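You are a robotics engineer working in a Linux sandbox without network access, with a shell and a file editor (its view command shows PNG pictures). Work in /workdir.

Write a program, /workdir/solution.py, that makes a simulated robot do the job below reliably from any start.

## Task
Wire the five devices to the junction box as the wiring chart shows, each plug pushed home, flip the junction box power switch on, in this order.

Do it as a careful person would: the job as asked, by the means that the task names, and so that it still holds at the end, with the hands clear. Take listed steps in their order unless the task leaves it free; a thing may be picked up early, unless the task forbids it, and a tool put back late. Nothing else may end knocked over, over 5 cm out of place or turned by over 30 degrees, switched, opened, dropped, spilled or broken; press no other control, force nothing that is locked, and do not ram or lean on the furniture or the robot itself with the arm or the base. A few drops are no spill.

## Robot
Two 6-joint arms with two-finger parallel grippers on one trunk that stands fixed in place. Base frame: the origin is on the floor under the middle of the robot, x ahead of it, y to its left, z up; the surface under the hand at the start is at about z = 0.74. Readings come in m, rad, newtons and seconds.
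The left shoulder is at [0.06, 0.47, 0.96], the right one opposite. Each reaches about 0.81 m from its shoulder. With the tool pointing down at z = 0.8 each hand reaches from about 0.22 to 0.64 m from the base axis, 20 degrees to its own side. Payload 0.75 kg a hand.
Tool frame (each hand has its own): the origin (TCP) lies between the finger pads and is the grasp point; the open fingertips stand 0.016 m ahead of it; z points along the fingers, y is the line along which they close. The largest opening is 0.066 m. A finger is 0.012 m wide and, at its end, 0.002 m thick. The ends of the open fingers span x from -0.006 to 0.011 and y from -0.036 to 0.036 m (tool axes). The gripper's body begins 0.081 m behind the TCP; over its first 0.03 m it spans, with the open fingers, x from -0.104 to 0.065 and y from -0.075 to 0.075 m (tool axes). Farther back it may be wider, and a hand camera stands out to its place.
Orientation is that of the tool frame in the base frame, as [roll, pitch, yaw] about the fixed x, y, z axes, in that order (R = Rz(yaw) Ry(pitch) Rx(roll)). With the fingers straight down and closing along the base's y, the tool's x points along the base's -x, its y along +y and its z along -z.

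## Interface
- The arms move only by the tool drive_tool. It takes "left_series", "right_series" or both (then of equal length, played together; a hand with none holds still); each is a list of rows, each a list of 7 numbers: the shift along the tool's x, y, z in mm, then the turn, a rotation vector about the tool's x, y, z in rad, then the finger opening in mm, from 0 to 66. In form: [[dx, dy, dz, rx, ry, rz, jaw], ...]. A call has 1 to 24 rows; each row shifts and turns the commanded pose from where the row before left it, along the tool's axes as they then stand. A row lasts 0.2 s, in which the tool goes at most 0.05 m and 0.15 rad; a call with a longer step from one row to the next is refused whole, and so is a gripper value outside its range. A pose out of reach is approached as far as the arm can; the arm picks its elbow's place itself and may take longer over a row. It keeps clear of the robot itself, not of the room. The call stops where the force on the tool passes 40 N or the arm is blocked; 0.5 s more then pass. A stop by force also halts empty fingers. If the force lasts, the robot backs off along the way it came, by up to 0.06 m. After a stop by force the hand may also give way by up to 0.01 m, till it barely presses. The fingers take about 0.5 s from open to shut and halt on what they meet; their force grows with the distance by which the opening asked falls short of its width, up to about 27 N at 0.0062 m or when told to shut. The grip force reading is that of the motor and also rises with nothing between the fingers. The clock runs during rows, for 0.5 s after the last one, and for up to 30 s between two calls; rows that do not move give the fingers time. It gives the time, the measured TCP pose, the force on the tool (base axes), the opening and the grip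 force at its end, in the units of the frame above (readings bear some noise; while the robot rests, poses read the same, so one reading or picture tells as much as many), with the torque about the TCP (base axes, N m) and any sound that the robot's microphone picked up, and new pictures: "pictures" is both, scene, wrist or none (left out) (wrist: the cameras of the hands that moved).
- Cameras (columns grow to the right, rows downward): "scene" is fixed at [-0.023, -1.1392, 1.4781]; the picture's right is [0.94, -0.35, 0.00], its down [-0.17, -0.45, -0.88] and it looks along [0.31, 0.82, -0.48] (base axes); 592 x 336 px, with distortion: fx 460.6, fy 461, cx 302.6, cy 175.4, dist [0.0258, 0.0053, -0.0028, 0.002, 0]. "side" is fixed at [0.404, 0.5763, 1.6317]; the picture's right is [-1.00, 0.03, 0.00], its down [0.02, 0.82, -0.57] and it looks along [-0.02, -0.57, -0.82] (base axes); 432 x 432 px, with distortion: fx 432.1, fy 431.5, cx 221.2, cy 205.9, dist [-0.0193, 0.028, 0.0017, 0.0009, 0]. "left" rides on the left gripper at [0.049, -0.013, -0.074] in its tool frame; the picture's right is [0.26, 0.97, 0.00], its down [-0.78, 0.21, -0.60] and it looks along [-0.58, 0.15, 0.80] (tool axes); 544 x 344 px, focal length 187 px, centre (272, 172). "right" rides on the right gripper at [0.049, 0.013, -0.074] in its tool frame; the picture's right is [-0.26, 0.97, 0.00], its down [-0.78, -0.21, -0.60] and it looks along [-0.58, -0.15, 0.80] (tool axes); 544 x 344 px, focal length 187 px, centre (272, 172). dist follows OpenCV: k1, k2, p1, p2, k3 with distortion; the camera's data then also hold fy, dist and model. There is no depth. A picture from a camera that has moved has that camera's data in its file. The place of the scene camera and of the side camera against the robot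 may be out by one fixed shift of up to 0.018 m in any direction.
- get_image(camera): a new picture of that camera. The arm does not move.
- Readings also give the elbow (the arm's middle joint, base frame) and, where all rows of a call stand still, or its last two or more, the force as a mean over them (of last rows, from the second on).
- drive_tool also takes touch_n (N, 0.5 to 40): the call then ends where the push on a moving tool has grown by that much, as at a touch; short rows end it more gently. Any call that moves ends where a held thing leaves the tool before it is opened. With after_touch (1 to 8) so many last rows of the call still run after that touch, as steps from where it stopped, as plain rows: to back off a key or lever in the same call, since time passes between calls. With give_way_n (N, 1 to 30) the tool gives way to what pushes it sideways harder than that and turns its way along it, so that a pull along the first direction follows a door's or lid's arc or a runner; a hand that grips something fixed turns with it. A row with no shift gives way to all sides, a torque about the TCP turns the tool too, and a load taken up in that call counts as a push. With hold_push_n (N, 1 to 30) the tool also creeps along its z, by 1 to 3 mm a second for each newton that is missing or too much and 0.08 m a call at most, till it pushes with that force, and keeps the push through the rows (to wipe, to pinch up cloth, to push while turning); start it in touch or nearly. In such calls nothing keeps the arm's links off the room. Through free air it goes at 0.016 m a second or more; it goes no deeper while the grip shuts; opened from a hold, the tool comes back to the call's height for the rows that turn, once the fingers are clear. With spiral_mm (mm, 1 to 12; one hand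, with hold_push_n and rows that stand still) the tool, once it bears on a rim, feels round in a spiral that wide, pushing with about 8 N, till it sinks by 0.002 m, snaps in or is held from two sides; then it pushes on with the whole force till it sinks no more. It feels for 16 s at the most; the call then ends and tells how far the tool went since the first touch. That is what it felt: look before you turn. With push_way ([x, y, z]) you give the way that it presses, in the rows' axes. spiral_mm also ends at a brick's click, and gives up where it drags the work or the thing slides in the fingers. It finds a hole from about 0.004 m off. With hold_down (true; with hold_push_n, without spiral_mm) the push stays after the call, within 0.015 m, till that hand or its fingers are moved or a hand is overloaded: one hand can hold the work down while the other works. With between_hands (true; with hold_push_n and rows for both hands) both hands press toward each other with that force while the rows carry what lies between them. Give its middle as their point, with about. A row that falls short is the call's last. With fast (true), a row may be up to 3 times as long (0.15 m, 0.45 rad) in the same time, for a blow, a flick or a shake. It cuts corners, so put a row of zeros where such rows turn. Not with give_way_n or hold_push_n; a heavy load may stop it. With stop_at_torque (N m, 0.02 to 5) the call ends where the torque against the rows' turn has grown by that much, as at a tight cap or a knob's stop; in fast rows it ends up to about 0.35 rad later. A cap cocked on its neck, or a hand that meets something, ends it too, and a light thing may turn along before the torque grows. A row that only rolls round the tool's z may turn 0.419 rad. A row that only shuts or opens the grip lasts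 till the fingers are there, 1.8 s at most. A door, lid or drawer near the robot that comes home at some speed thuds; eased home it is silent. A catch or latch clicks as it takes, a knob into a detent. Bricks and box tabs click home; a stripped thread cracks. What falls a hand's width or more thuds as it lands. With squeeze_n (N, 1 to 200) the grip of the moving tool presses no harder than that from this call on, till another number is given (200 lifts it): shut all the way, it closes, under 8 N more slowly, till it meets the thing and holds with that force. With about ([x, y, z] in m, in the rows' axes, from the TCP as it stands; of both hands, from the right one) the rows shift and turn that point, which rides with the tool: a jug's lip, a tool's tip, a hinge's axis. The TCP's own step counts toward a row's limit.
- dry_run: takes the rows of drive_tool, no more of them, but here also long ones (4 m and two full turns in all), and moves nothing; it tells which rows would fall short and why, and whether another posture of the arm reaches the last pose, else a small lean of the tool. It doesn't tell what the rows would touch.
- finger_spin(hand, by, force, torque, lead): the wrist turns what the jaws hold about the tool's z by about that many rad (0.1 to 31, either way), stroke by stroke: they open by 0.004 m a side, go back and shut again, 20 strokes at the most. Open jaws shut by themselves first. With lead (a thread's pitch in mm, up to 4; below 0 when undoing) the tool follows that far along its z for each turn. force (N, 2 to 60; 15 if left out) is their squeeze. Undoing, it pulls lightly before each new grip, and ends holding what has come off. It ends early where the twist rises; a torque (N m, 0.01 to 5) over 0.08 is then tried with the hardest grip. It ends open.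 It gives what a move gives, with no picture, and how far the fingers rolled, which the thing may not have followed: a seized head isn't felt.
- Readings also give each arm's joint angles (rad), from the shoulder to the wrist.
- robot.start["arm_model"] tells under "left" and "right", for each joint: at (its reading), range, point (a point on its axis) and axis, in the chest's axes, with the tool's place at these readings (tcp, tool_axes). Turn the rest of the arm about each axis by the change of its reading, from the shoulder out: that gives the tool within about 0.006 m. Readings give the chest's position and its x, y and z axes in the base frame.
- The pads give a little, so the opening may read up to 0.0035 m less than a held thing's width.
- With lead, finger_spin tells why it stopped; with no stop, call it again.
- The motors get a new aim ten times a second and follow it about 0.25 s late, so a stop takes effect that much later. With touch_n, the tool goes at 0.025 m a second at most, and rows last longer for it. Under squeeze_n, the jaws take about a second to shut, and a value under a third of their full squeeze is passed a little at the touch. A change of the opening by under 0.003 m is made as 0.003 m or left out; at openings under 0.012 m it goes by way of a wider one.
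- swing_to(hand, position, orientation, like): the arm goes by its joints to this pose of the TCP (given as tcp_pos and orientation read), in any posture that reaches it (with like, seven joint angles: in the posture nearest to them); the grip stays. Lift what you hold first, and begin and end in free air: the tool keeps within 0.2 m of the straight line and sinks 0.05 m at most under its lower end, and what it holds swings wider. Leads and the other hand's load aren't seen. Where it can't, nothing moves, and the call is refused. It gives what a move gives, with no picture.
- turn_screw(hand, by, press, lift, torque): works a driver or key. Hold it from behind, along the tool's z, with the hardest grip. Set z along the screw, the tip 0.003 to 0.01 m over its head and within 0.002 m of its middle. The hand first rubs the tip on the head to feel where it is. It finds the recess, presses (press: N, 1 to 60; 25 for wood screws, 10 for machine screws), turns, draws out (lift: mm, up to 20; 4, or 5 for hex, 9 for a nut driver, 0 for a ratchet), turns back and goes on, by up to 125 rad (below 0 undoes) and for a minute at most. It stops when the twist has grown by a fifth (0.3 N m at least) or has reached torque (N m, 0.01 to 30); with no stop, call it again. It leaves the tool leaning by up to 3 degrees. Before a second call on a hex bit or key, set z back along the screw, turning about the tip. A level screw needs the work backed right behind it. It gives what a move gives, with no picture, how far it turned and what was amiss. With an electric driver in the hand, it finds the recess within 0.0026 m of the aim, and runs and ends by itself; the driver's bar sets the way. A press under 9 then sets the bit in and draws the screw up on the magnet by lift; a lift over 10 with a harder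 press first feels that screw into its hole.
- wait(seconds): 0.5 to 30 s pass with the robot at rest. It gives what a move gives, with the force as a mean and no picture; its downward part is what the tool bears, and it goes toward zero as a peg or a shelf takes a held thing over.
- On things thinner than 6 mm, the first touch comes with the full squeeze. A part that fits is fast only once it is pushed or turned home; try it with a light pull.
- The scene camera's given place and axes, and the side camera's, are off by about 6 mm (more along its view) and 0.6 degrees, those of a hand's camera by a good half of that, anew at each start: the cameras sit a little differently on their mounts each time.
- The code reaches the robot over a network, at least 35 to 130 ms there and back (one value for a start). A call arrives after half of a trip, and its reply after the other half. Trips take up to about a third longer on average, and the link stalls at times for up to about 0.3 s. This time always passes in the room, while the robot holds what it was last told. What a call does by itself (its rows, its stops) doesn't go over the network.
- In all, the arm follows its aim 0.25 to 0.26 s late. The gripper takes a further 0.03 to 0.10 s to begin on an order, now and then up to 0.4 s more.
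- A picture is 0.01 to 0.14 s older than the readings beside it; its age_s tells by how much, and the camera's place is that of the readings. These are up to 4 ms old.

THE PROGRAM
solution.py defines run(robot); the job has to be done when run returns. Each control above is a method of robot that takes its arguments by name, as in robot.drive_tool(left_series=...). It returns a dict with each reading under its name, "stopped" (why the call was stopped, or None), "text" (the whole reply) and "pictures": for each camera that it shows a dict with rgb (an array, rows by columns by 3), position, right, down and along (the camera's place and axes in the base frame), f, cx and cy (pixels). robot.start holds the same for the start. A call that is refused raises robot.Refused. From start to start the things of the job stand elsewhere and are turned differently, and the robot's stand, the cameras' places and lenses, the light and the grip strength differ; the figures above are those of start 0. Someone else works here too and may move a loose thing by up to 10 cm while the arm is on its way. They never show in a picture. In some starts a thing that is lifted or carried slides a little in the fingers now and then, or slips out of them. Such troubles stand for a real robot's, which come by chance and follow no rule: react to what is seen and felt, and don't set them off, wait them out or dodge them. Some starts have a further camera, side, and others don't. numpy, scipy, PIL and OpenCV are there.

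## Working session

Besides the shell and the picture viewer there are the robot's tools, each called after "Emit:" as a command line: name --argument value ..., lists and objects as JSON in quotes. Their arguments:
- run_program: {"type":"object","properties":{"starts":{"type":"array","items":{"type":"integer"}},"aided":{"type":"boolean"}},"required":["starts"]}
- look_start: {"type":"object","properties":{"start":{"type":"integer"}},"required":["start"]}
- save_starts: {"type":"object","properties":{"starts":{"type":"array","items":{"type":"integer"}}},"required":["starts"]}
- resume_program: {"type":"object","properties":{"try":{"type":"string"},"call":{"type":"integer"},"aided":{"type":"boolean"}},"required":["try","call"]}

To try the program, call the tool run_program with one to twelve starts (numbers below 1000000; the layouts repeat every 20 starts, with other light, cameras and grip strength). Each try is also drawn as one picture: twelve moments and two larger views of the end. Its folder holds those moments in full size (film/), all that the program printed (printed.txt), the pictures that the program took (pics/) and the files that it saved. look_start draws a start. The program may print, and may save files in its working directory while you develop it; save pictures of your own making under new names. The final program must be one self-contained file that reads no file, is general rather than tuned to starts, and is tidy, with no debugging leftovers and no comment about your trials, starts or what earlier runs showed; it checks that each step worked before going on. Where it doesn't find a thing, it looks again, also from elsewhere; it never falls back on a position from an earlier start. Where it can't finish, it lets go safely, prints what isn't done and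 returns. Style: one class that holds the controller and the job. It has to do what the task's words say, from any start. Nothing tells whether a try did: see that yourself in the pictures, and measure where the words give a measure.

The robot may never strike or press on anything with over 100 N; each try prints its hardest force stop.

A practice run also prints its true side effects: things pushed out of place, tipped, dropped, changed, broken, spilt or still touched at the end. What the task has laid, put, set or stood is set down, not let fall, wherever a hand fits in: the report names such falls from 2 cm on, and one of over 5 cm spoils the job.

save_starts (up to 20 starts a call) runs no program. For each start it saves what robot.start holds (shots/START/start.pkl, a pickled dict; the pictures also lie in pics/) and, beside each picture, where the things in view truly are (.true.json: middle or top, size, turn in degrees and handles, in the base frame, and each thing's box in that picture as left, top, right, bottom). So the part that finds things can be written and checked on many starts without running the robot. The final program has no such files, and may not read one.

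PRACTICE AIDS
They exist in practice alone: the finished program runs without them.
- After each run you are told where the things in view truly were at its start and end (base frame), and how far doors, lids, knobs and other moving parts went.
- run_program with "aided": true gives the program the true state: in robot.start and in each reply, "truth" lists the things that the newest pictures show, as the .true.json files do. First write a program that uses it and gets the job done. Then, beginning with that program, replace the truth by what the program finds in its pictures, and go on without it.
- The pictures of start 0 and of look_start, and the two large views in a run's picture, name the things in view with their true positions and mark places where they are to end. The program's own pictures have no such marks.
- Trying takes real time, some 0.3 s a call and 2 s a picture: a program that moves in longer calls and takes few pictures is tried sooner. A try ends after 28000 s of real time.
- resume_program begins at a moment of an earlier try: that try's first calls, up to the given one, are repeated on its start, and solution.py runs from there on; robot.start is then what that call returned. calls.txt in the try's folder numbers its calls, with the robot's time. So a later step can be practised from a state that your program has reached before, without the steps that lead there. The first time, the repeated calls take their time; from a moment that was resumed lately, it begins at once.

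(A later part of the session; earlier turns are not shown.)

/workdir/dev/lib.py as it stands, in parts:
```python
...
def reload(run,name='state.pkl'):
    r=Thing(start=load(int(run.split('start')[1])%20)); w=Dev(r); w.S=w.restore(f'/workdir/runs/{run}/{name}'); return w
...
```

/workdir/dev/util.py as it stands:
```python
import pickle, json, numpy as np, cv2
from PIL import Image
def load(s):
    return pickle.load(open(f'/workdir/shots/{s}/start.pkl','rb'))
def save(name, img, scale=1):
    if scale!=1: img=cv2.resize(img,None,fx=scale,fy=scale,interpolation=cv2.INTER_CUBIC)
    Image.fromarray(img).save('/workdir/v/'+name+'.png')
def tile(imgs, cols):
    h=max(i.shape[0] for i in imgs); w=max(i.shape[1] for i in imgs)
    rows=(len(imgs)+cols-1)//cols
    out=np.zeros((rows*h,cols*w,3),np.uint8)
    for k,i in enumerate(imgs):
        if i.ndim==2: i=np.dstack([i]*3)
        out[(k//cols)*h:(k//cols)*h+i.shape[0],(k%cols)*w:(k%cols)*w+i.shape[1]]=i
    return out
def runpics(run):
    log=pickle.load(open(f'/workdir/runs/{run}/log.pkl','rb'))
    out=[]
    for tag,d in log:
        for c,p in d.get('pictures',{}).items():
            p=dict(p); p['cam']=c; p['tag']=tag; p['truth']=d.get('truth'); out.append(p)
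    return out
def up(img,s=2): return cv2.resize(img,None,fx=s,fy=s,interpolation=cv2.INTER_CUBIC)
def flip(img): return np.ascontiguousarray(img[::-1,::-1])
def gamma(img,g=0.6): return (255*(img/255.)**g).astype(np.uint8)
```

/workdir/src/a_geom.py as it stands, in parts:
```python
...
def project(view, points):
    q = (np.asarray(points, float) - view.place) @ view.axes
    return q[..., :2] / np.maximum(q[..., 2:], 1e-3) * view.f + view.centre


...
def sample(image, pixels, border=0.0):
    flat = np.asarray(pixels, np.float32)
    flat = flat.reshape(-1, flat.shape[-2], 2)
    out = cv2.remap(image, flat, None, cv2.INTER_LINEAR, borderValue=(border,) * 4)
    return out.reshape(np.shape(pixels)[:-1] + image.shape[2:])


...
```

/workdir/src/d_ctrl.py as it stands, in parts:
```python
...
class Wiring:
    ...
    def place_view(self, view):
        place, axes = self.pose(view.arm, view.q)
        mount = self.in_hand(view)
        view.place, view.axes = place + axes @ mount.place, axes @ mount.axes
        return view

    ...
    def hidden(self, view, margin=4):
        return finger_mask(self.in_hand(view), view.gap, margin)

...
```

```bash
cd /workdir; cat src/c_plugs.py src/c_wires.py
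```

```text
# ---------------------------------------------------------------- plugs

KINDS = ("yellow", "black")
RADII = {"yellow": (4.0, 7.0, 6.5), "black": (5.5, 8.2, 7.7)}  # of the tip, the metal ring and the body
BENCH_EDGE = -248.0
TOUCH, HOME = -24.0, -14.0  # where a plug's middle is as its tip meets the socket, and when it is home


def on_bench(points):
    x, y = points[..., 0], points[..., 1]
    return (x > BENCH_EDGE + 3) & (x < 140) & (np.abs(y) < 580) & ((x < -8) | (y > 270) | (y < -329))


def direction(heading, rise=0.0):
    return np.stack(np.broadcast_arrays(np.cos(heading) * np.cos(rise), np.sin(heading) * np.cos(rise), np.sin(rise)), -1)


def colour_maps(view, hidden):
    """For each pixel: how far it is bare bench, yellow, black or metal; all 0 where it is hidden."""
    pixels = np.stack(np.meshgrid(*map(np.arange, hidden.shape[::-1])), -1)
    bench = on_bench(on_level(view, pixels, 0)) & (hidden < 0.5) & (rays(view, pixels)[..., 2] < -0.3)
    usual = np.median(view.rgb[bench if bench.any() else hidden < 0.5], axis=0).astype(np.uint8)
    ground = cv2.medianBlur(np.where(bench[..., None], view.rgb, usual), 2 * int(32 * view.f / max(view.place[2], 80)) + 1)
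    rgb, ground = view.rgb + np.float32(12), ground + np.float32(12)
    light = np.log(rgb[..., 2] / ground[..., 2])
    warmth = (np.log(rgb[..., 0] / ground[..., 0]) - light) / np.maximum(np.log(ground[..., 2] / ground[..., 0]), 0.2)
    strange = np.hypot(light / np.where(light < 0, 0.8, 0.3), np.maximum(warmth, 0) / 0.45)
    yellow = np.clip((rgb[..., :2].min(2) - rgb[..., 2]) / rgb.max(2) / 0.5 - 0.1, 0, 1)
    grey = np.clip((strange - 0.55) / 0.9, 0, 1) * (1 - yellow)
    metal = grey * np.clip((light + 0.55) / 0.6, 0, 1)
    return (np.dstack([1 - yellow - grey, yellow, grey - metal, metal]) * (1 - hidden[..., None])).astype(np.float32)


def plug_pattern(kind):
    """Points on and about a plug (along it, across it, toward the camera), their parts and the colours that suit."""
    tip, ring, body = RADII[kind]
    black, beside_black = (0, 0, 1, 0.55), (1, 0.8, 0, 0.3)
    own, beside = ((0, 1, 0, 0), (1, 0, 0.8, 0.8)) if kind == "yellow" else (black, beside_black)
    rows = []
    for part, stations, radii, colour, about in ((0, np.linspace(-12.5, 4.7, 7), body, own, beside),
                                                 (1, (-22, -19, -16), (3.0, 3.5, 4.0), own, beside),
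                                                 (2, (7.5, 10.5, 13.5), ring, (0.1, 0, 0.15, 1), (1, 0.6, 0.6, 0)),
                                                 (3, (18.5, 20.5, 22.5), tip, black, beside_black)):
        for s, r in np.broadcast(stations, radii):
            rows += [(s, u, np.sqrt(r * r - u * u), part, *colour) for u in np.linspace(1 - r, r - 1, 5)]
            rows += [(s, u, 0, 4, *about) for u in (-r - 3, -r - 1.2, r + 1.2, r + 3)]
    rows += [(s, u, tip / 2, 4, *beside_black) for s in (28, 30) for u in (-3, 0, 3)]
    rows += [(s, 0, 1, 1, *own) for s in (-26, -29)]
    rows = np.array(rows, np.float32)
    parts = rows[:, 3:4] == np.arange(5)
    return Thing(points=rows[:, :3], colours=rows[:, 4:], parts=(parts / parts.sum(0)).astype(np.float32))


PATTERNS = {kind: plug_pattern(kind) for kind in KINDS}
PART_WEIGHTS = np.array([0.28, 0.09, 0.22, 0.11, 0.30])  # body, boot, ring, tip, surroundings


def plug_fit(view, kind, poses):
    """How well plugs at these poses (x, y, z, heading, rise) explain the view, and what share of them it shows."""
    pattern = PATTERNS[kind]
    along = direction(poses[:, 3], poses[:, 4])
    across = unit(np.cross(along, view.place - poses[:, :3]))
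    points = poses[:, None, :3] + pattern.points @ np.stack([along, across, np.cross(across, along)], 1)
    seen = sample(view.maps, project(view, points))
    shown = seen.sum(-1) @ pattern.parts
    fits = (seen * pattern.colours).sum(-1) @ pattern.parts + 0.5 * (1 - shown)
    return np.exp(np.log(0.05 + 0.95 * fits) @ PART_WEIGHTS), shown @ PART_WEIGHTS


def climb(score, start, spread, rounds=9, count=160):
    """The values near start with the best score, by drawing ever closer samples about the best ones."""
    random = np.random.default_rng(0)
    middle, cover = np.array(start, float), np.diag(np.square(spread))
    for _ in range(rounds):
        tried = np.vstack([middle, random.multivariate_normal(middle, cover, count)])
        best = tried[np.argsort(-score(tried))[:count // 8]]
        cover = 0.15 * cover + 0.85 * (best - middle).T @ (best - middle) / len(best)
        middle = best.mean(0)
    return middle


def fit_plug(views, kind, pose, spread):
    """The plug near this pose that fits the views best; nearer views count more."""
    shares = np.array([plug_fit(view, kind, np.array([pose]))[1][0] for view in views])
    weights = np.array([np.linalg.norm(view.place - pose[:3]) ** -2 for view in views]) * shares ** 2 * (shares > 0.6)
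    if not weights.any():
        return Thing(kind=kind, pose=np.array(pose), score=0.0, socket=None)
    rest = RADII[kind][1]

    def fit(poses):
        return sum(w * plug_fit(view, kind, poses)[0] for view, w in zip(views, weights / weights.sum()) if w)

    def lying(poses):
        height = poses[:, 2] - rest
        return -0.012 * np.log1p((height / 2.5) ** 2 + (poses[:, 4] / 0.08) ** 2) - 0.02 * np.maximum(-height, 0)

    pose = climb(lambda poses: fit(poses) + lying(poses), pose, spread)
    score = float(fit(pose[None])[0])
    if pose[2] < rest + 3:
        pose[2], pose[4] = rest, 0.0
    return Thing(kind=kind, pose=pose, score=score, socket=None)


def plug_guesses(view, kind):
    """Rough poses of what looks like a plug of this kind on the bench, the likeliest first."""
    cells = np.stack(np.meshgrid(np.arange(-250, 140, 3.0), np.arange(-580, 580, 3.0), [RADII[kind][1]]), -1)[:, :, 0]
    seen = sample(view.maps, project(view, cells))
    thick = cv2.blur(seen @ PATTERNS[kind].colours[0], (3, 3))
    cells = cells[(thick > 0.62) & on_bench(cells) & (unit(view.place - cells)[..., 2] > 0.55)][:1300]
    if not len(cells):
        return []
    headings = np.radians(np.arange(0, 360, 15))
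    poses = np.array([(*(cell + 3 * along), heading, 0) for cell in cells for heading, along in zip(headings, direction(headings))])
    scores, guesses = plug_fit(view, kind, poses)[0], []
    while scores.max() > 0.58:
        guesses.append((scores.max(), poses[scores.argmax()]))
        scores[np.linalg.norm(poses[:, :3] - guesses[-1][1][:3], axis=1) < 13] = 0
    return guesses


def paint_out(view, plug, colour):
    """Fills the plug's outline in the view's colour maps."""
    ends = plug.pose[:3] + np.outer((-20, 20), direction(*plug.pose[3:]))
    width = 2 * RADII[plug.kind][1] * view.f / max((plug.pose[:3] - view.place) @ view.axes[:, 2], 30)
    a, b = np.clip(project(view, ends), -9999, 9999).round().astype(int)
    mask = cv2.line(np.zeros(view.maps.shape[:2], np.uint8), tuple(a), tuple(b), 1, int(width) + 1) > 0
    view.maps[mask] = view.maps[mask].sum(-1, keepdims=True) * np.float32(colour)


def find_plugs(views, least=0.67):
    """The loose plugs that the views show."""
    views = [Thing(**{**vars(view), "maps": view.maps.copy()}) for view in views]
    guesses = [(score, kind, view, pose) for view in views for kind in KINDS for score, pose in plug_guesses(view, kind)]
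    plugs = []
    for _, kind, view, pose in sorted(guesses, key=lambda g: -g[0]):
        if plug_fit(view, kind, pose[None])[0] < 0.55:
            continue
        plug = fit_plug(views, kind, pose, (2, 2, 1, 0.1, 0.04))
        if plug.score < least + 0.05:
            ray = view.place - pose[:3]
            raised = [fit_plug(views, kind, pose + np.r_[ray / ray[2] * height, 0, 0], (3, 3, 6, 0.1, 0.3)) for height in (14, 32)]
            plug = max([plug] + [p for p in raised if p.score > plug.score + 0.06], key=lambda p: p.score)
        if plug.score > least and on_bench(plug.pose):
            plugs.append(plug)
            for other in views:
                paint_out(other, plug, (0.6, 0.1, 0.2, 0.1))
    return plugs


def seated_plug(name):
    y, kind, _ = SOCKETS[name]
    return Thing(kind=kind, pose=np.array([HOME, y, SOCKET_Z, 0, 0]), score=1.0, socket=name)


def seat_gap(view, name, hidden):
    """How clearly the view shows a plug's ring at this socket, and how far that stands out (mm); None if unseen."""
    y, kind, _ = SOCKETS[name]
    _, ring, body = RADII[kind]
    middle = np.array([HOME + 6, y, SOCKET_Z])
    across = unit(np.cross(X, view.place - middle))
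    gaps = np.arange(-4, 11, 0.5)
    arcs = np.array([[s * X + r * (np.sin(a) * across + np.cos(a) * np.cross(across, X)) for s in stations
                      for a in np.linspace(-0.9, 0.9, 7)] for r, stations in ((body, (-1, -2, -3.5, -7)), (ring, (1, 2, 3.5, 6)))])
    pixels = project(view, middle + arcs.reshape(-1, 3) - gaps[:, None, None] * X)
    if sample(hidden, pixels[4:-8], 1.0).max() > 0.1 or unit(view.place - middle)[2] < 0.5:
        return None
    rgb = sample(view.rgb, pixels).reshape(len(gaps), 2, -1, 3) + 12.0
    level = np.log(rgb[..., 2] / rgb[..., 0] if kind == "yellow" else rgb.mean(-1)).mean(-1)
    step = level[:, 1] - level[:, 0]
    return step.max(), gaps[step.argmax()]


# ---------------------------------------------------------------- cables

CABLE_LENGTH = 324.0
CABLE_STEP = 6.0


def colours_at(views, points):
    """The colour maps at these points, mostly from the view that looks straight down on them; 0 where unseen."""
    total = 0.0
    for view in views:
        steep = np.maximum(unit(view.place - points)[..., 2:], 0)
        total = total + sample(view.soft, project(view, points)) * steep ** 16
    return total / (total.sum(-1, keepdims=True) + 1e-4)


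def trace_cable(views, plug, other):
    """The cable's likeliest path from one plug to the other, and how well it fits the views."""
    tail, end = (p.pose[:3] - 24 * direction(*p.pose[3:]) for p in (plug, other))
    turns = np.array([-0.36, -0.24, -0.15, -0.07, 0, 0.07, 0.15, 0.24, 0.36])
    paths, headings, scores = tail[None, None], np.array([plug.pose[3] + np.pi]), np.zeros(1)
    best = 0.0, None
    for count in range(1, int(CABLE_LENGTH / CABLE_STEP) + 2):
        left = CABLE_LENGTH - count * CABLE_STEP
        headings = headings[:, None] + turns
        points = paths[:, -1:] + CABLE_STEP * direction(headings)
        points[..., 2] = 2.5 + (tail[2] - 2.5) * (1 + np.cos(np.pi * min(count * CABLE_STEP / 230, 1))) / 2
        seen = colours_at(views, points)
        if plug.kind == "black":
            seen *= on_bench(points)[..., None]
        gain = seen[..., 1 + KINDS.index(plug.kind)] + 0.55 * (1 - seen.sum(-1)) - 3 * turns ** 2
        scores, points, headings = (scores[:, None] + gain).ravel(), points.reshape(-1, 3), headings.ravel()
        lead = np.clip(left / 3, 0, 35)
        span = np.linalg.norm((points + lead * (direction(headings) + direction(other.pose[3])) - end)[:, :2], axis=1)
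        short = np.maximum(span + 2 * lead - max(left, 0) - 2, 0)
        if short.min() > 15:
            break
        order = np.argsort(0.25 * short - scores)
        cells = (np.c_[points[:, :2] / 3, headings / 0.18].round() @ (1e6, 1e3, 1))[order]
        keep = order[np.sort(np.unique(cells, return_index=True)[1])[:450]]
        paths = np.concatenate([paths[keep // len(turns)], points[keep, None]], 1)
        headings, scores = headings[keep], scores[keep]
        if left < 20:
            fits = scores / count - 0.01 * span[keep] - 0.2 * (1 - np.cos(headings - other.pose[3]))
            best = max(best, (fits.max(), paths[fits.argmax()]), key=lambda b: b[0])
    return best


def pair_up(views, plugs):
    """Joins plugs of one kind, the seated ones first, into the leads whose cables fit the views best."""
    links = {(i, k): trace_cable(views, plugs[i], plugs[k])
             for i, k in itertools.combinations(range(len(plugs)), 2) if not plugs[k].socket}
    choices = [chosen for chosen in itertools.combinations(links, len(plugs) // 2) if len(set(sum(chosen, ()))) == 2 * len(chosen)]
    return [Thing(kind=plugs[i].kind, plugs=[plugs[i], plugs[k]], fit=links[i, k][0], path=links[i, k][1])
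            for i, k in max(choices, key=lambda chosen: sum(links[key][0] for key in chosen), default=())]


def lies_on(views, upper, lower):
    """1 where the first lead's cable crosses over the second's, -1 where beneath it, 0 where that is not seen."""
    if upper.kind == lower.kind or upper.path is None or lower.path is None:
        return 0
    if upper.kind == "black":
        return -lies_on(views, lower, upper)
    yellow, black = (np.linspace(lead.path[:-1], lead.path[1:], 6, False, axis=1).reshape(-1, 3) for lead in (upper, lower))
    apart = np.linalg.norm(yellow[:, None, :2] - black[None, :, :2], axis=-1).min(1)
    if apart.min() > 2.5:
        return 0
    stretch = np.abs(np.arange(len(apart)) - apart.argmin()) < 24
    across = unit(np.cross(np.gradient(yellow, axis=0), Z))
    points = (yellow[:, None] + np.arange(-6, 6.1)[:, None] * across[:, None])[stretch]
    view = max(views, key=lambda v: sample(v.maps, project(v, points)).sum(-1).min() * unit(v.place - points[0, 0])[2])
    rgb = sample(view.rgb, project(view, points)).astype(float)
    amount = np.maximum(rgb[..., :2].mean(-1) - rgb[..., 2], 0).sum(1)
    return 1 if amount.min() > 0.6 * np.percentile(amount, 75) else -1
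```

```bash
cd /workdir; cat dev/hooks.py dev/mk.sh dev/e15.py dev/lg.sh dev/q3.py; sed -n 1,40p src/b_panel.py | cut -c1-160
```

```text
import pickle, time, sys, traceback
np.set_printoptions(precision=1, suppress=True, linewidth=170, floatmode='maxprec')
def ip(pose): return '(%.0f,%.0f,%.0f h%.0f r%.0f)' % (*pose[:3], (np.degrees(pose[3]) + 180) % 360 - 180, np.degrees(pose[4]))
class Dev(Wiring):
    def __init__(self, robot):
        self.all = []; self.trace = []; self.O = None; self.calls = 0; self.marks_ = {}; self.logf = None
        super().__init__(robot)
    def log(self, *a):
        with open('log.txt', 'a') as f: print('%5.0f #%d' % (self.reply['t'], self.calls), *a, file=f)
    def look(self, arm, *a, **k):
        v = super().look(arm, *a, **k); self.calls += 1; self.all.append(v); v.t = self.reply['t']; v.n = len(self.all) - 1; v.seated = set(self.seated); v.tag = sys._getframe(1).f_code.co_name
        if v.tag == 'look_at_bench': v.tag = sys._getframe(2).f_code.co_name
        return v
    def take_readings(self, reply):
        super().take_readings(reply); self.calls += reply is not self.robot.start
        self.trace.append(dict(t=reply['t'], n=self.calls, text=reply['text'], q=[a.q.copy() for a in self.arms], F=[a.force for a in self.arms], gap=[a.gap for a in self.arms], aims=[getattr(a,'aim',None) for a in self.arms], jaws=[a.jaw for a in self.arms], seated=set(self.seated), nv=len(self.all)))
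        heard = reply['text'].partition('heard:')[2].split('\n')[0]
        if reply.get('stopped') or (heard and 'snap' not in heard): self.log('   !!', sys._getframe(3).f_code.co_name, (reply.get('stopped') or '')[:130], heard)
    def dump(self, name='state.pkl'):
        arms = self.arms
        V = [Thing(**{k: x for k, x in vars(v).items() if k not in ('tone', 'picture', 'maps', 'soft', 'post')}) for v in self.all]
        pickle.dump(dict(views=V, arms=arms, origin=self.origin, heading=self.heading, trace=self.trace, sight=[(v.n, a, b) for v, a, b in self.sightings], marks=self.marks_), open(name, 'wb'))
    def mark(self):
        self.marks_[self.calls] = dict(seated=set(self.seated), aims=[a.aim for a in self.arms], jaws=[a.jaw for a in self.arms], n=len(self.all))
    def restore(self, name):
        S = pickle.load(open(name, 'rb')); self.arms = S['arms']; self.origin = S['origin']; self.heading = S['heading']
        for v in S['views']: v.tone = tone(v.rgb)
        self.all = list(S['views']); self.sightings = [(S['views'][n], a, b) for n, a, b in S['sight']]
        return S
    def report(self):
        e = np.concatenate([np.linalg.norm(project(v, a) - b, axis=1) for v, a, b in self.sightings if len(a)])
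        self.log('calibrated', np.percentile(e, [50, 90, 99]).round(2).tolist(), self.origin)
    def truth(self, cam='scene'):
        if 'truth' not in self.robot.start: return []
        d = self.robot.get_image(camera=cam); self.calls += 1; T = d['truth']; T = T['things'] if isinstance(T, dict) else T
        sw = [t for t in T if 'switch' in t['name']]
        if sw: self.O = 1000 * np.array(sw[0]['pivot']) - [46, -40, 79]
        return [np.r_[1000 * np.array(t['centre']) - self.O, np.radians(t['yaw'] + 90), np.radians(t['tilt'] - 90)] for t in T if 'plug' in t['name']] if self.O is not None else []
    def held(self, arm, tag):
        T = self.truth(); p, R = self.pose(arm)
        if T:
            q = min(T, key=lambda q: np.linalg.norm(q[:3] - p)); self.log('   ', tag, ip(q), 'in hand', R.T @ (q[:3] - p), 'gap %.1f' % arm.gap)
    def find_leads(self):
        self.mark(); n = len(self.all); L = super().find_leads()
        self.log('survey', len(self.all) - n, 'views', L and ['%s %s %s %.2f' % (l.kind[0], l.plugs[0].socket or ip(l.plugs[0].pose), ip(l.plugs[1].pose), l.fit) for l in L], 'min %.2f' % min([p.score for l in L or [] for p in l.plugs] + [1]))
        return L
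    def connect(self, plug, name):
        self.log('CONNECT', name, ip(plug.pose)); ok = super().connect(plug, name)
        if not ok: self.log('   FAILED', name)
        return ok
    def take(self, arm, plug, hold, *a):
        h = super().take(arm, plug, hold, *a); self.log('    take', arm.hand, '%.0f' % np.degrees(np.arcsin(hold[1][0, 2])), 'flip' * bool(hold[1][0, 0] > 0), None if h is None else h[0], 'tcp', self.pose(arm)[0], 'gap %.1f' % arm.gap, 'F', arm.force)
        if h is not None: self.held(arm, 'taken')
        return h
    def lay_down(self, arm, kind, hold, spot):
        self.log('    LAY', ip(spot)); return super().lay_down(arm, kind, hold, spot)
    def line_up(self, arm, mouth):
        n = self.calls; ok = super().line_up(arm, mouth); self.lined = (self.calls - n, self.pose(arm)[0] - mouth[0]); self.mouth = mouth[0]; self.held(arm, 'before'); self.look(arm); self.shoves = []; return ok
    def shove(self, arm, axes, force):
        ok = super().shove(arm, axes, force); d = self.pose(arm)[0] - self.mouth; self.shoves.append('%d:%.1f' % (force, d[0]) + ('/%.0f' % d[2] if abs(d[2]) > 0.9 else '')); return ok
    def rock(self, arm, axes, rise):
        self.shoves.append('r%+d' % rise); return super().rock(arm, axes, rise)
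    def enter(self, arm, mouth):
        t = super().enter(arm, mouth)
        if t is None: self.log('    MISS', *self.lined, *self.shoves, self.pose(arm)[0] - mouth[0])
        else: self.shoves.insert(0, 'n%d t%.1f' % (self.lined[0], t - mouth[0][0]))
        return t
    def work_home(self, arm, *a):
        ok = super().work_home(arm, *a); self.log('    push', *self.shoves, 'SNAP' * ok); self.shoves = []
        if not ok: self.held(arm, 'STUCK')
        return ok
    def press_switch(self):
        k = len(self.trace); arm = super().press_switch(); i = self.arms.index(arm)
        for t in self.trace[k:][-10:]:
            p, R = self.pose(arm, t['q'][i]); self.log('    switch', arm.hand, p + R @ FINGERTIP, t['F'][i], t['text'].partition('heard:')[2][:40])
        return arm
    def check_seats(self):
        s = set(self.seated); n = len(self.all); r = super().check_seats(); self.log('seats', len(self.all) - n, 'views; lost', s - self.seated, 'proud', r); return r
    def say(self, arm, tag=''):
        p, R = self.pose(arm)
        extra = [l for l in self.reply['text'].split('\n') if not l.startswith(('left', 'right', 'chest', 't:'))]
        self.log(tag, p, Rotation.from_matrix(R @ np.diag([-1., 1, -1])).as_euler('yxz', degrees=True), 'F', arm.force, 'gap', arm.gap, self.reply['stopped'], extra)
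def resume(robot, run, call, name='state.pkl'):
    w = Dev.__new__(Dev); w.robot = robot; w.marks = landmarks(); w.trace = []; w.heard = ''; w.posts = []; w.views = []; w.leads = []; w.setbacks = 0; w.O = None; w.marks_ = {}; w.calls = call
    S = w.restore('/workdir/runs/%s/%s' % (run, name)); m = S['marks'].get(call) or [dict(t, n=t['nv']) for t in S['trace'] if t['n'] == call][0]; w.seated = m['seated']; w.all = w.all[:m['n']]
    for a, aim, jaw in zip(w.arms, m['aims'], m['jaws']): a.aim, a.jaw, a.trim, a.astray = aim, jaw, np.zeros(3), False
    w.take_readings(robot.start)
    return w
#!/bin/bash
cd /workdir; cat src/*.py dev/hooks.py dev/$1.py > solution.py; python3 -m py_compile solution.py
def run(robot):
    w = Dev(robot); t0 = time.time(); ok = False
    try:
        w.find_panel(); w.report()
        ok = w.wire(); w.mark()
        if ok:
            arm = w.press_switch(); w.travel(arm, *w.reachable(arm, (-20, -58, 150), 0, 20)); w.look(arm)
        w.take_over(None)
    except Exception: w.log(traceback.format_exc())
    w.log('END', ok, sorted(set(SOCKETS) - w.seated), 'real %.0f' % (time.time() - t0), [ip(q) for q in w.truth()]); print(ok, sorted(set(SOCKETS) - w.seated))
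    w.dump()
#!/bin/bash
# compact view of logs: lg.sh run...
for r in "$@"; do echo "== $r"; grep -v -E "survey|taken|before" /workdir/runs/$r/log.txt | cut -c1-170 | tr -s ' '; done
from lib import *
# usage: run t0 t1 [tags]  -> tile of views
w=reload(sys.argv[1]); t0,t1=map(float,sys.argv[2:4]); tags=sys.argv[4].split(',') if len(sys.argv)>4 else None
V=[v for v in w.all if t0<=v.t<=t1 and (not tags or v.tag in tags)]; ims=[]
s=1.5 if len(V)<=4 else 1
for v in V:
    im=flip(up(gamma(v.rgb,0.7),s)); cv2.putText(im,'%d %s %.0f'%(v.n,v.tag,v.t),(5,20),0,0.6,(255,0,0),2); ims.append(im)
save('q',tile(ims,2 if len(V)<=4 else 3))

# ---------------------------------------------------------------- the panel's landmarks

DOTS_PER_MM = 6


def tone(rgb):
    return np.sqrt(np.asarray(rgb, np.float32) + 4)


def decal(middle, up, width, height, colour):
    """A flat piece of the panel, seen from the robot's side, with a drawing of it."""
    image = np.empty((round(height * DOTS_PER_MM), round(width * DOTS_PER_MM), 3), np.float32)
    image[:] = colour
    return Thing(middle=np.array(middle, float), right=-Y, up=up, image=image,
                 mask=np.ones(image.shape[:2], np.float32))


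def decal_points(mark):
    rows, columns = mark.mask.shape
    v, u = np.mgrid[:rows, :columns]
    return (mark.middle + (u[..., None] - (columns - 1) / 2) / DOTS_PER_MM * mark.right
            - (v[..., None] - (rows - 1) / 2) / DOTS_PER_MM * mark.up)


def paint(mark, middle, width, height, colour, text=None):
    """Paints a rectangle, or lettering that fills it."""
    offset = decal_points(mark) - middle
    u, v = offset @ mark.right / width + 0.5, 0.5 - offset @ mark.up / height
    cover = ((u >= 0) & (u <= 1) & (v >= 0) & (v <= 1)).astype(np.float32)
    if text:
        ink = np.zeros((160, 300), np.uint8)
        cv2.putText(ink, text, (20, 130), cv2.FONT_HERSHEY_SIMPLEX, 4, 255, 19, cv2.LINE_AA)
        left, top, w, h = cv2.boundingRect(ink)
        if text.endswith("1"):
            cv2.line(ink, (left + w - 40, 130), (left + w + 14, 130), 255, 19)
            left, top, w, h = cv2.boundingRect(ink)
        cover *= sample(ink.astype(np.float32) / 255, np.stack([left + u * w, top + v * h], -1))
    mark.image += cover[..., None] * (np.float32(colour) - mark.image)
```

```bash
cd /workdir; cat dev/lib.py | cut -c1-200; sed -n 40,100p src/b_panel.py | cut -c1-170; ls runs | tail -30 | tr '\n' ' '
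```

```text
from util import *
import glob
exec(''.join(open(f).read() for f in sorted(glob.glob('/workdir/src/*.py')))+open('/workdir/dev/hooks.py').read())
def reload(run,name='state.pkl'):
    r=Thing(start=load(int(run.split('start')[1])%20)); w=Dev(r); w.S=w.restore(f'/workdir/runs/{run}/{name}'); return w
def layout(s):
    T=json.load(open(f'/workdir/shots/{s}/pics/000_scene.true.json'))
    import os
    best=None
    for cam in ('side','scene','left','right'):
        f=f'/workdir/shots/{s}/pics/000_{cam}.true.json'
        if os.path.exists(f):
            T=json.load(open(f)); T=T['things'] if isinstance(T,dict) else T
            if best is None or len(T)>len(best): best=T
    return best
def survey_run(s):
    run=('016' if s<30 else '017')+'_start%d'%s
    w=reload(run); n,T=pickle.load(open(f'/workdir/runs/{run}/truth.pkl','rb'))
    T=layout(s%20); sw=[t for t in T if 'switch' in t['name']][0]; O=1000*np.array(sw['pivot'])-[46,-40,79]
    P=[(t['name'][0],1000*np.array(t['centre'])-O,(t['yaw']+90+180)%360-180) for t in T if 'plug' in t['name']]
    return w,w.all[n:],P


def socket_decal(name, margin=6.0):
    y, kind, face = SOCKETS[name]
    radius = HOLE_RADIUS[kind]
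    mark = decal((0, y, SOCKET_Z), Z, 2 * (radius + margin), 2 * (radius + margin), face)
    distance = np.linalg.norm(decal_points(mark) - mark.middle, axis=-1)
    mark.image[distance < radius + 1.3] = (100, 105, 110)
    mark.image[distance < radius] = (8, 10, 18)
    mark.mask[distance > radius + margin] = 0
    return mark


def paint_box_top(mark):
    for name in CHART:
        paint(mark, (9.8, SOCKETS[name][0] - 0.3, BOX_TOP), 20.0, 12.4, (235, 235, 235), name)
    paint(mark, (41.7, 45.3, BOX_TOP), 71.6, 17.8, (235, 235, 235))
    paint(mark, (41.7, 45.3, BOX_TOP), 61.0, 6.0, (190, 190, 190))
    paint(mark, (56.0, 45.3, BOX_TOP), 35.0, 9.0, (190, 190, 190))
    paint(mark, (51.0, -40.0, BOX_TOP), 23.0, 36.0, (220, 20, 20))
    return mark


def box_top_decal():
    mark = decal((34, 0, BOX_TOP), X, 190, 66, (65, 68, 72))
    return paint_box_top(mark)


def landmarks():
    marks = [socket_decal(name) for name in SOCKETS]
    for name in CHART:
        y = SOCKETS[name][0]
        front = decal((0, y, 63.5), Z, 25, 16, SOCKETS[name][2])
        paint(front, (0, y - 0.35, 65.0), 18.2, 11.0, (150, 155, 155), name)
        marks += [front, paint_box_top(decal((11.5, y, BOX_TOP), X, 28, 18, (65, 68, 72)))]
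    for y in (76.0, 15.5):
        marks.append(paint_box_top(decal((40.0, y, BOX_TOP), X, 24, 26, (65, 68, 72))))
    return marks


def match_decal(view, mark, reach, hidden=None):
    """Looks for the mark within reach pixels of where it is expected; gives (score, pixel) or None."""
    to_camera = view.place - mark.middle
    pixel = project(view, mark.middle)
    rows, columns = view.tone.shape[:2]
    if (unit(to_camera) @ np.cross(mark.right, mark.up) < 0.3 or -to_camera @ view.axes[:, 2] < 30
            or not (8 < pixel[0] < columns - 8 and 8 < pixel[1] < rows - 8)):
        return None
    spread = 2 * pixel_gradient(view, mark.middle) @ np.c_[mark.right, -mark.up] / DOTS_PER_MM
    half = (np.array(mark.mask.shape[::-1]) - 1) / 2
    size = np.ceil(np.abs(spread) @ half).astype(int) + 1
    if size.max() > 120 or np.linalg.svd(spread)[1][1] * DOTS_PER_MM < 0.6:
        return None
    warp = np.c_[2 * spread, 2 * size + 0.5 - 2 * spread @ half]
    shape = tuple(2 * size + 1)
    drawn, mask = (cv2.resize(cv2.warpAffine(a, warp, (2 * shape[0], 2 * shape[1]), borderMode=border), shape,
                              interpolation=cv2.INTER_AREA)
                   for a, border in ((mark.image, cv2.BORDER_REPLICATE), (mark.mask, cv2.BORDER_CONSTANT)))
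    drawn = tone(cv2.GaussianBlur(drawn, (0, 0), 1.3))
    pad = size + round(2 * reach)
    grid = pixel + np.stack(np.meshgrid(np.arange(-pad[0], pad[0] + 1), np.arange(-pad[1], pad[1] + 1)), -1) / 2
016_start22 016_start23 016_start24 016_start25 016_start26 016_start27 016_start28 016_start29 017_start30 017_start31 017_start32 017_start33 017_start34 017_start35 017_start36 017_start37 017_start38 017_start39 018_start20 018_start21 019_start20 020_start20 020_start21 021_start20 022_start20 023_start21 024_start21 025_start21 026_start21 027_start21 
```

```bash
cd /workdir; dev/lg.sh 020_start20 | tail -22; grep survey runs/020_start20/log.txt | cut -c1-260
```

```text
 234 #206 !! push_in stopped in row 1 (right hand): the arm was blocked; the commanded pose is now the measured one 
 235 #207 push 3 [-3.6 -0.4 -0.8] touch [0.2 0.4] depth [ 1.2 9.6 10.2 10.4 10.6 10.7 10.7 11.3 11. 11.4] end [-1.4 2. ] Fx -31.0 
 245 #220 push 3 [-4.4 0.5 0. ] touch [ 0.4 -0.3] depth [ 1.7 11.9 13.9 14.4 14.5 14.7 20.1 19.2] end [-2.7 7.1] Fx -29.4 
 256 #232 push 2 [-4.1 0. -0.8] touch [ 0.3 -0.3] depth [ 2. 10.8 14.4 14.6 14.7 14.7 15. 15.9] end [-5.4 1.8] Fx -28.9 
 264 #242 push 4 [-3.9 0.1 0.4] touch [0.8 0.8] depth [ 1.4 9.4 16.1 16. ] end [-5.8 4.7] Fx -7.6 
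 272 #252 push 4 [-4.8 -0.1 0.1] touch [0.1 0.4] depth [ 1.9 10.7 15.8 15.8] end [-7.1 4.1] Fx -8.6 
 274 #253 LAY (-95,-10,8 h0 r0)
 283 #259 FAILED X5
 295 #270 CONNECT X5 (-109,-4,8 h-31 r0)
 310 #278 take right 20 [-6.2 0. 10.6] tcp [-113.9 -2.8 18.8] gap 14.9 F [-3.2 -3. 4.4]
 325 #294 !! push_in stopped in row 1 (right hand): the arm was blocked; the commanded pose is now the measured one snap
 326 #295 push 4 [-3.8 -0.1 0.6] touch [0.1 0.4] depth [ 0.7 2.2 4. 5.1 5.7 6.5 9.4 13.2 12.9] end [-0.4 0.2] Fx -23.4 SNAP
 343 #311 CONNECT cylinder switch (-51,-51,7 h29 r0)
 361 #322 take right 34 None tcp [-61.6 -50.6 81.4] gap 19.8 F [ 0.9 1.8 -2.4]
 361 #322 FAILED cylinder switch
 374 #333 CONNECT cylinder switch (-47,-45,7 h32 r0)
 374 #333 FAILED cylinder switch
 387 #344 CONNECT cylinder switch (-48,-45,7 h32 r0)
 387 #344 FAILED cylinder switch
 401 #355 CONNECT cylinder switch (-47,-45,7 h32 r0)
 401 #355 FAILED cylinder switch
 407 #357 END False ['X1', 'X2', 'X3', 'cylinder switch', 'light barrier', 'pressure switch'] real 669 ['(-89,416,7 h23 r0)', '(-44,310,7 h23 r0)', '(-15,-35,47 h-2 r-2)
   52 #47 survey 6 views ['y (-66,-43,7 h6 r0) (-88,71,7 h7 r0) 0.75', 'y (-69,-428,7 h1 r0) (-72,-312,7 h1 r0) 0.75', 'y (-90,417,7 h24 r0) (-45,310,7 h23 r0) 0.69', 'b (-56,2,8 h-23 r0) (-96,-100,8 h-20 r0) 0.62', 'b (-154,26,8 h-17 r0) (-122,140,8 h-16 r0) 
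   96 #83 survey 6 views ['y (-90,417,7 h25 r0) (-45,310,7 h24 r0) 0.77', 'y (-71,-313,7 h0 r0) (-68,-428,7 h1 r0) 0.70', 'y (-90,68,7 h34 r0) (-62,-52,7 h40 r0) 0.59', 'b signal lamp (-78,-23,8 h41 r0) 0.60', 'b (-121,136,8 h22 r0) (-136,-95,8 h-31 r0) 0.44']
  142 #119 survey 5 views ['y (-45,310,7 h24 r0) (-91,417,7 h25 r0) 0.78', 'y (-72,-312,7 h1 r0) (-69,-428,7 h1 r0) 0.73', 'y (-52,-51,7 h31 r0) (-90,68,7 h34 r0) 0.70', 'b (-121,134,8 h30 r0) (-81,-78,11 h-18 r-2) 0.48'] min 0.75
  182 #153 survey 5 views ['y (-45,310,7 h24 r0) (-91,417,7 h26 r0) 0.79', 'y (-89,67,7 h35 r0) (-53,-51,7 h31 r0) 0.70', 'y (-73,-312,7 h1 r0) (-70,-428,7 h1 r0) 0.70', 'b gripper valve (-77,-89,8 h-46 r0) 0.49'] min 0.76
  295 #270 survey 5 views ['y (-45,310,7 h23 r0) (-91,417,7 h26 r0) 0.79', 'y (-72,-313,7 h1 r0) (-68,-428,7 h1 r0) 0.78', 'y (-90,67,7 h34 r0) (-51,-51,7 h29 r0) 0.65', 'b gripper valve (-109,-4,8 h-31 r0) 0.40'] min 0.78
  343 #311 survey 5 views ['y (-45,309,7 h24 r0) (-90,417,7 h26 r0) 0.80', 'y (-69,-428,7 h1 r0) (-72,-312,7 h2 r0) 0.79', 'y (-90,67,7 h34 r0) (-51,-51,7 h29 r0) 0.65'] min 0.78
  374 #333 survey 5 views ['y (-69,-428,7 h1 r0) (-72,-313,7 h1 r0) 0.76', 'y (-44,310,7 h24 r0) (-91,417,7 h26 r0) 0.79', 'y (-47,-45,7 h32 r0) (-90,67,7 h33 r0) 0.75'] min 0.80
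  387 #344 survey 5 views ['y (-69,-428,7 h1 r0) (-72,-313,7 h1 r0) 0.78', 'y (-44,310,7 h25 r0) (-91,417,7 h26 r0) 0.78', 'y (-90,67,7 h32 r0) (-48,-45,7 h32 r0) 0.73'] min 0.80
  401 #355 survey 5 views ['y (-45,310,7 h24 r0) (-91,417,7 h26 r0) 0.78', 'y (-69,-428,7 h1 r0) (-72,-313,7 h0 r0) 0.77', 'y (-47,-45,7 h32 r0) (-90,67,7 h33 r0) 0.74'] min 0.80
```

```bash
cd /workdir/dev; cat > l1.py <<'E'
from lib import *
w=reload('020_start21')
LAMP=np.array([47,-76,77.])
ims=[]
for v in [w.all[-1],w.all[-2]]+[s[0] for s in w.sightings]:
    w.place_view(v); h=w.hidden(v)
    px=project(v,LAMP)
    if sample(h,px[None],1.0)[0]>0.1: continue
    g=np.stack(np.meshgrid(np.arange(-12,12.1,.25),np.arange(12,-12.1,-.25),[0]),-1)[:,:,0]
    P=LAMP+g[...,[1,0,2]]*(1,-1,1)
    im=sample(v.rgb,project(v,P)); ims.append(up(im,2))
    r=np.linalg.norm(g,axis=-1)
    print(v.n,v.tag,np.linalg.norm(v.place-LAMP).round(),im[r<2].mean(0),np.median(im[(r>8)&(r<10)],0))
save('q',tile(ims,6))
E
python3 l1.py
```

```text
112 run 182.0 [241.5 250.  252.2] [53. 77. 78.]
111 check_seats 198.0 [36.8 90.2 59.8] [57. 72. 83.]
1 find_panel 276.0 [34.  96.  55.2] [57. 72. 83.]
2 find_panel 216.0 [31.5 90.8 51.4] [53. 66. 76.]
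9 find_panel 240.0 [43.7 94.7 61.7] [55. 65. 75.]
10 find_panel 211.0 [36.5 94.5 54.9] [56. 69. 78.]
12 find_panel 179.0 [55.6 84.3 72.6] [111. 125. 131.]
15 find_panel 306.0 [ 48.9 108.8  69.5] [69. 82. 93.]
```

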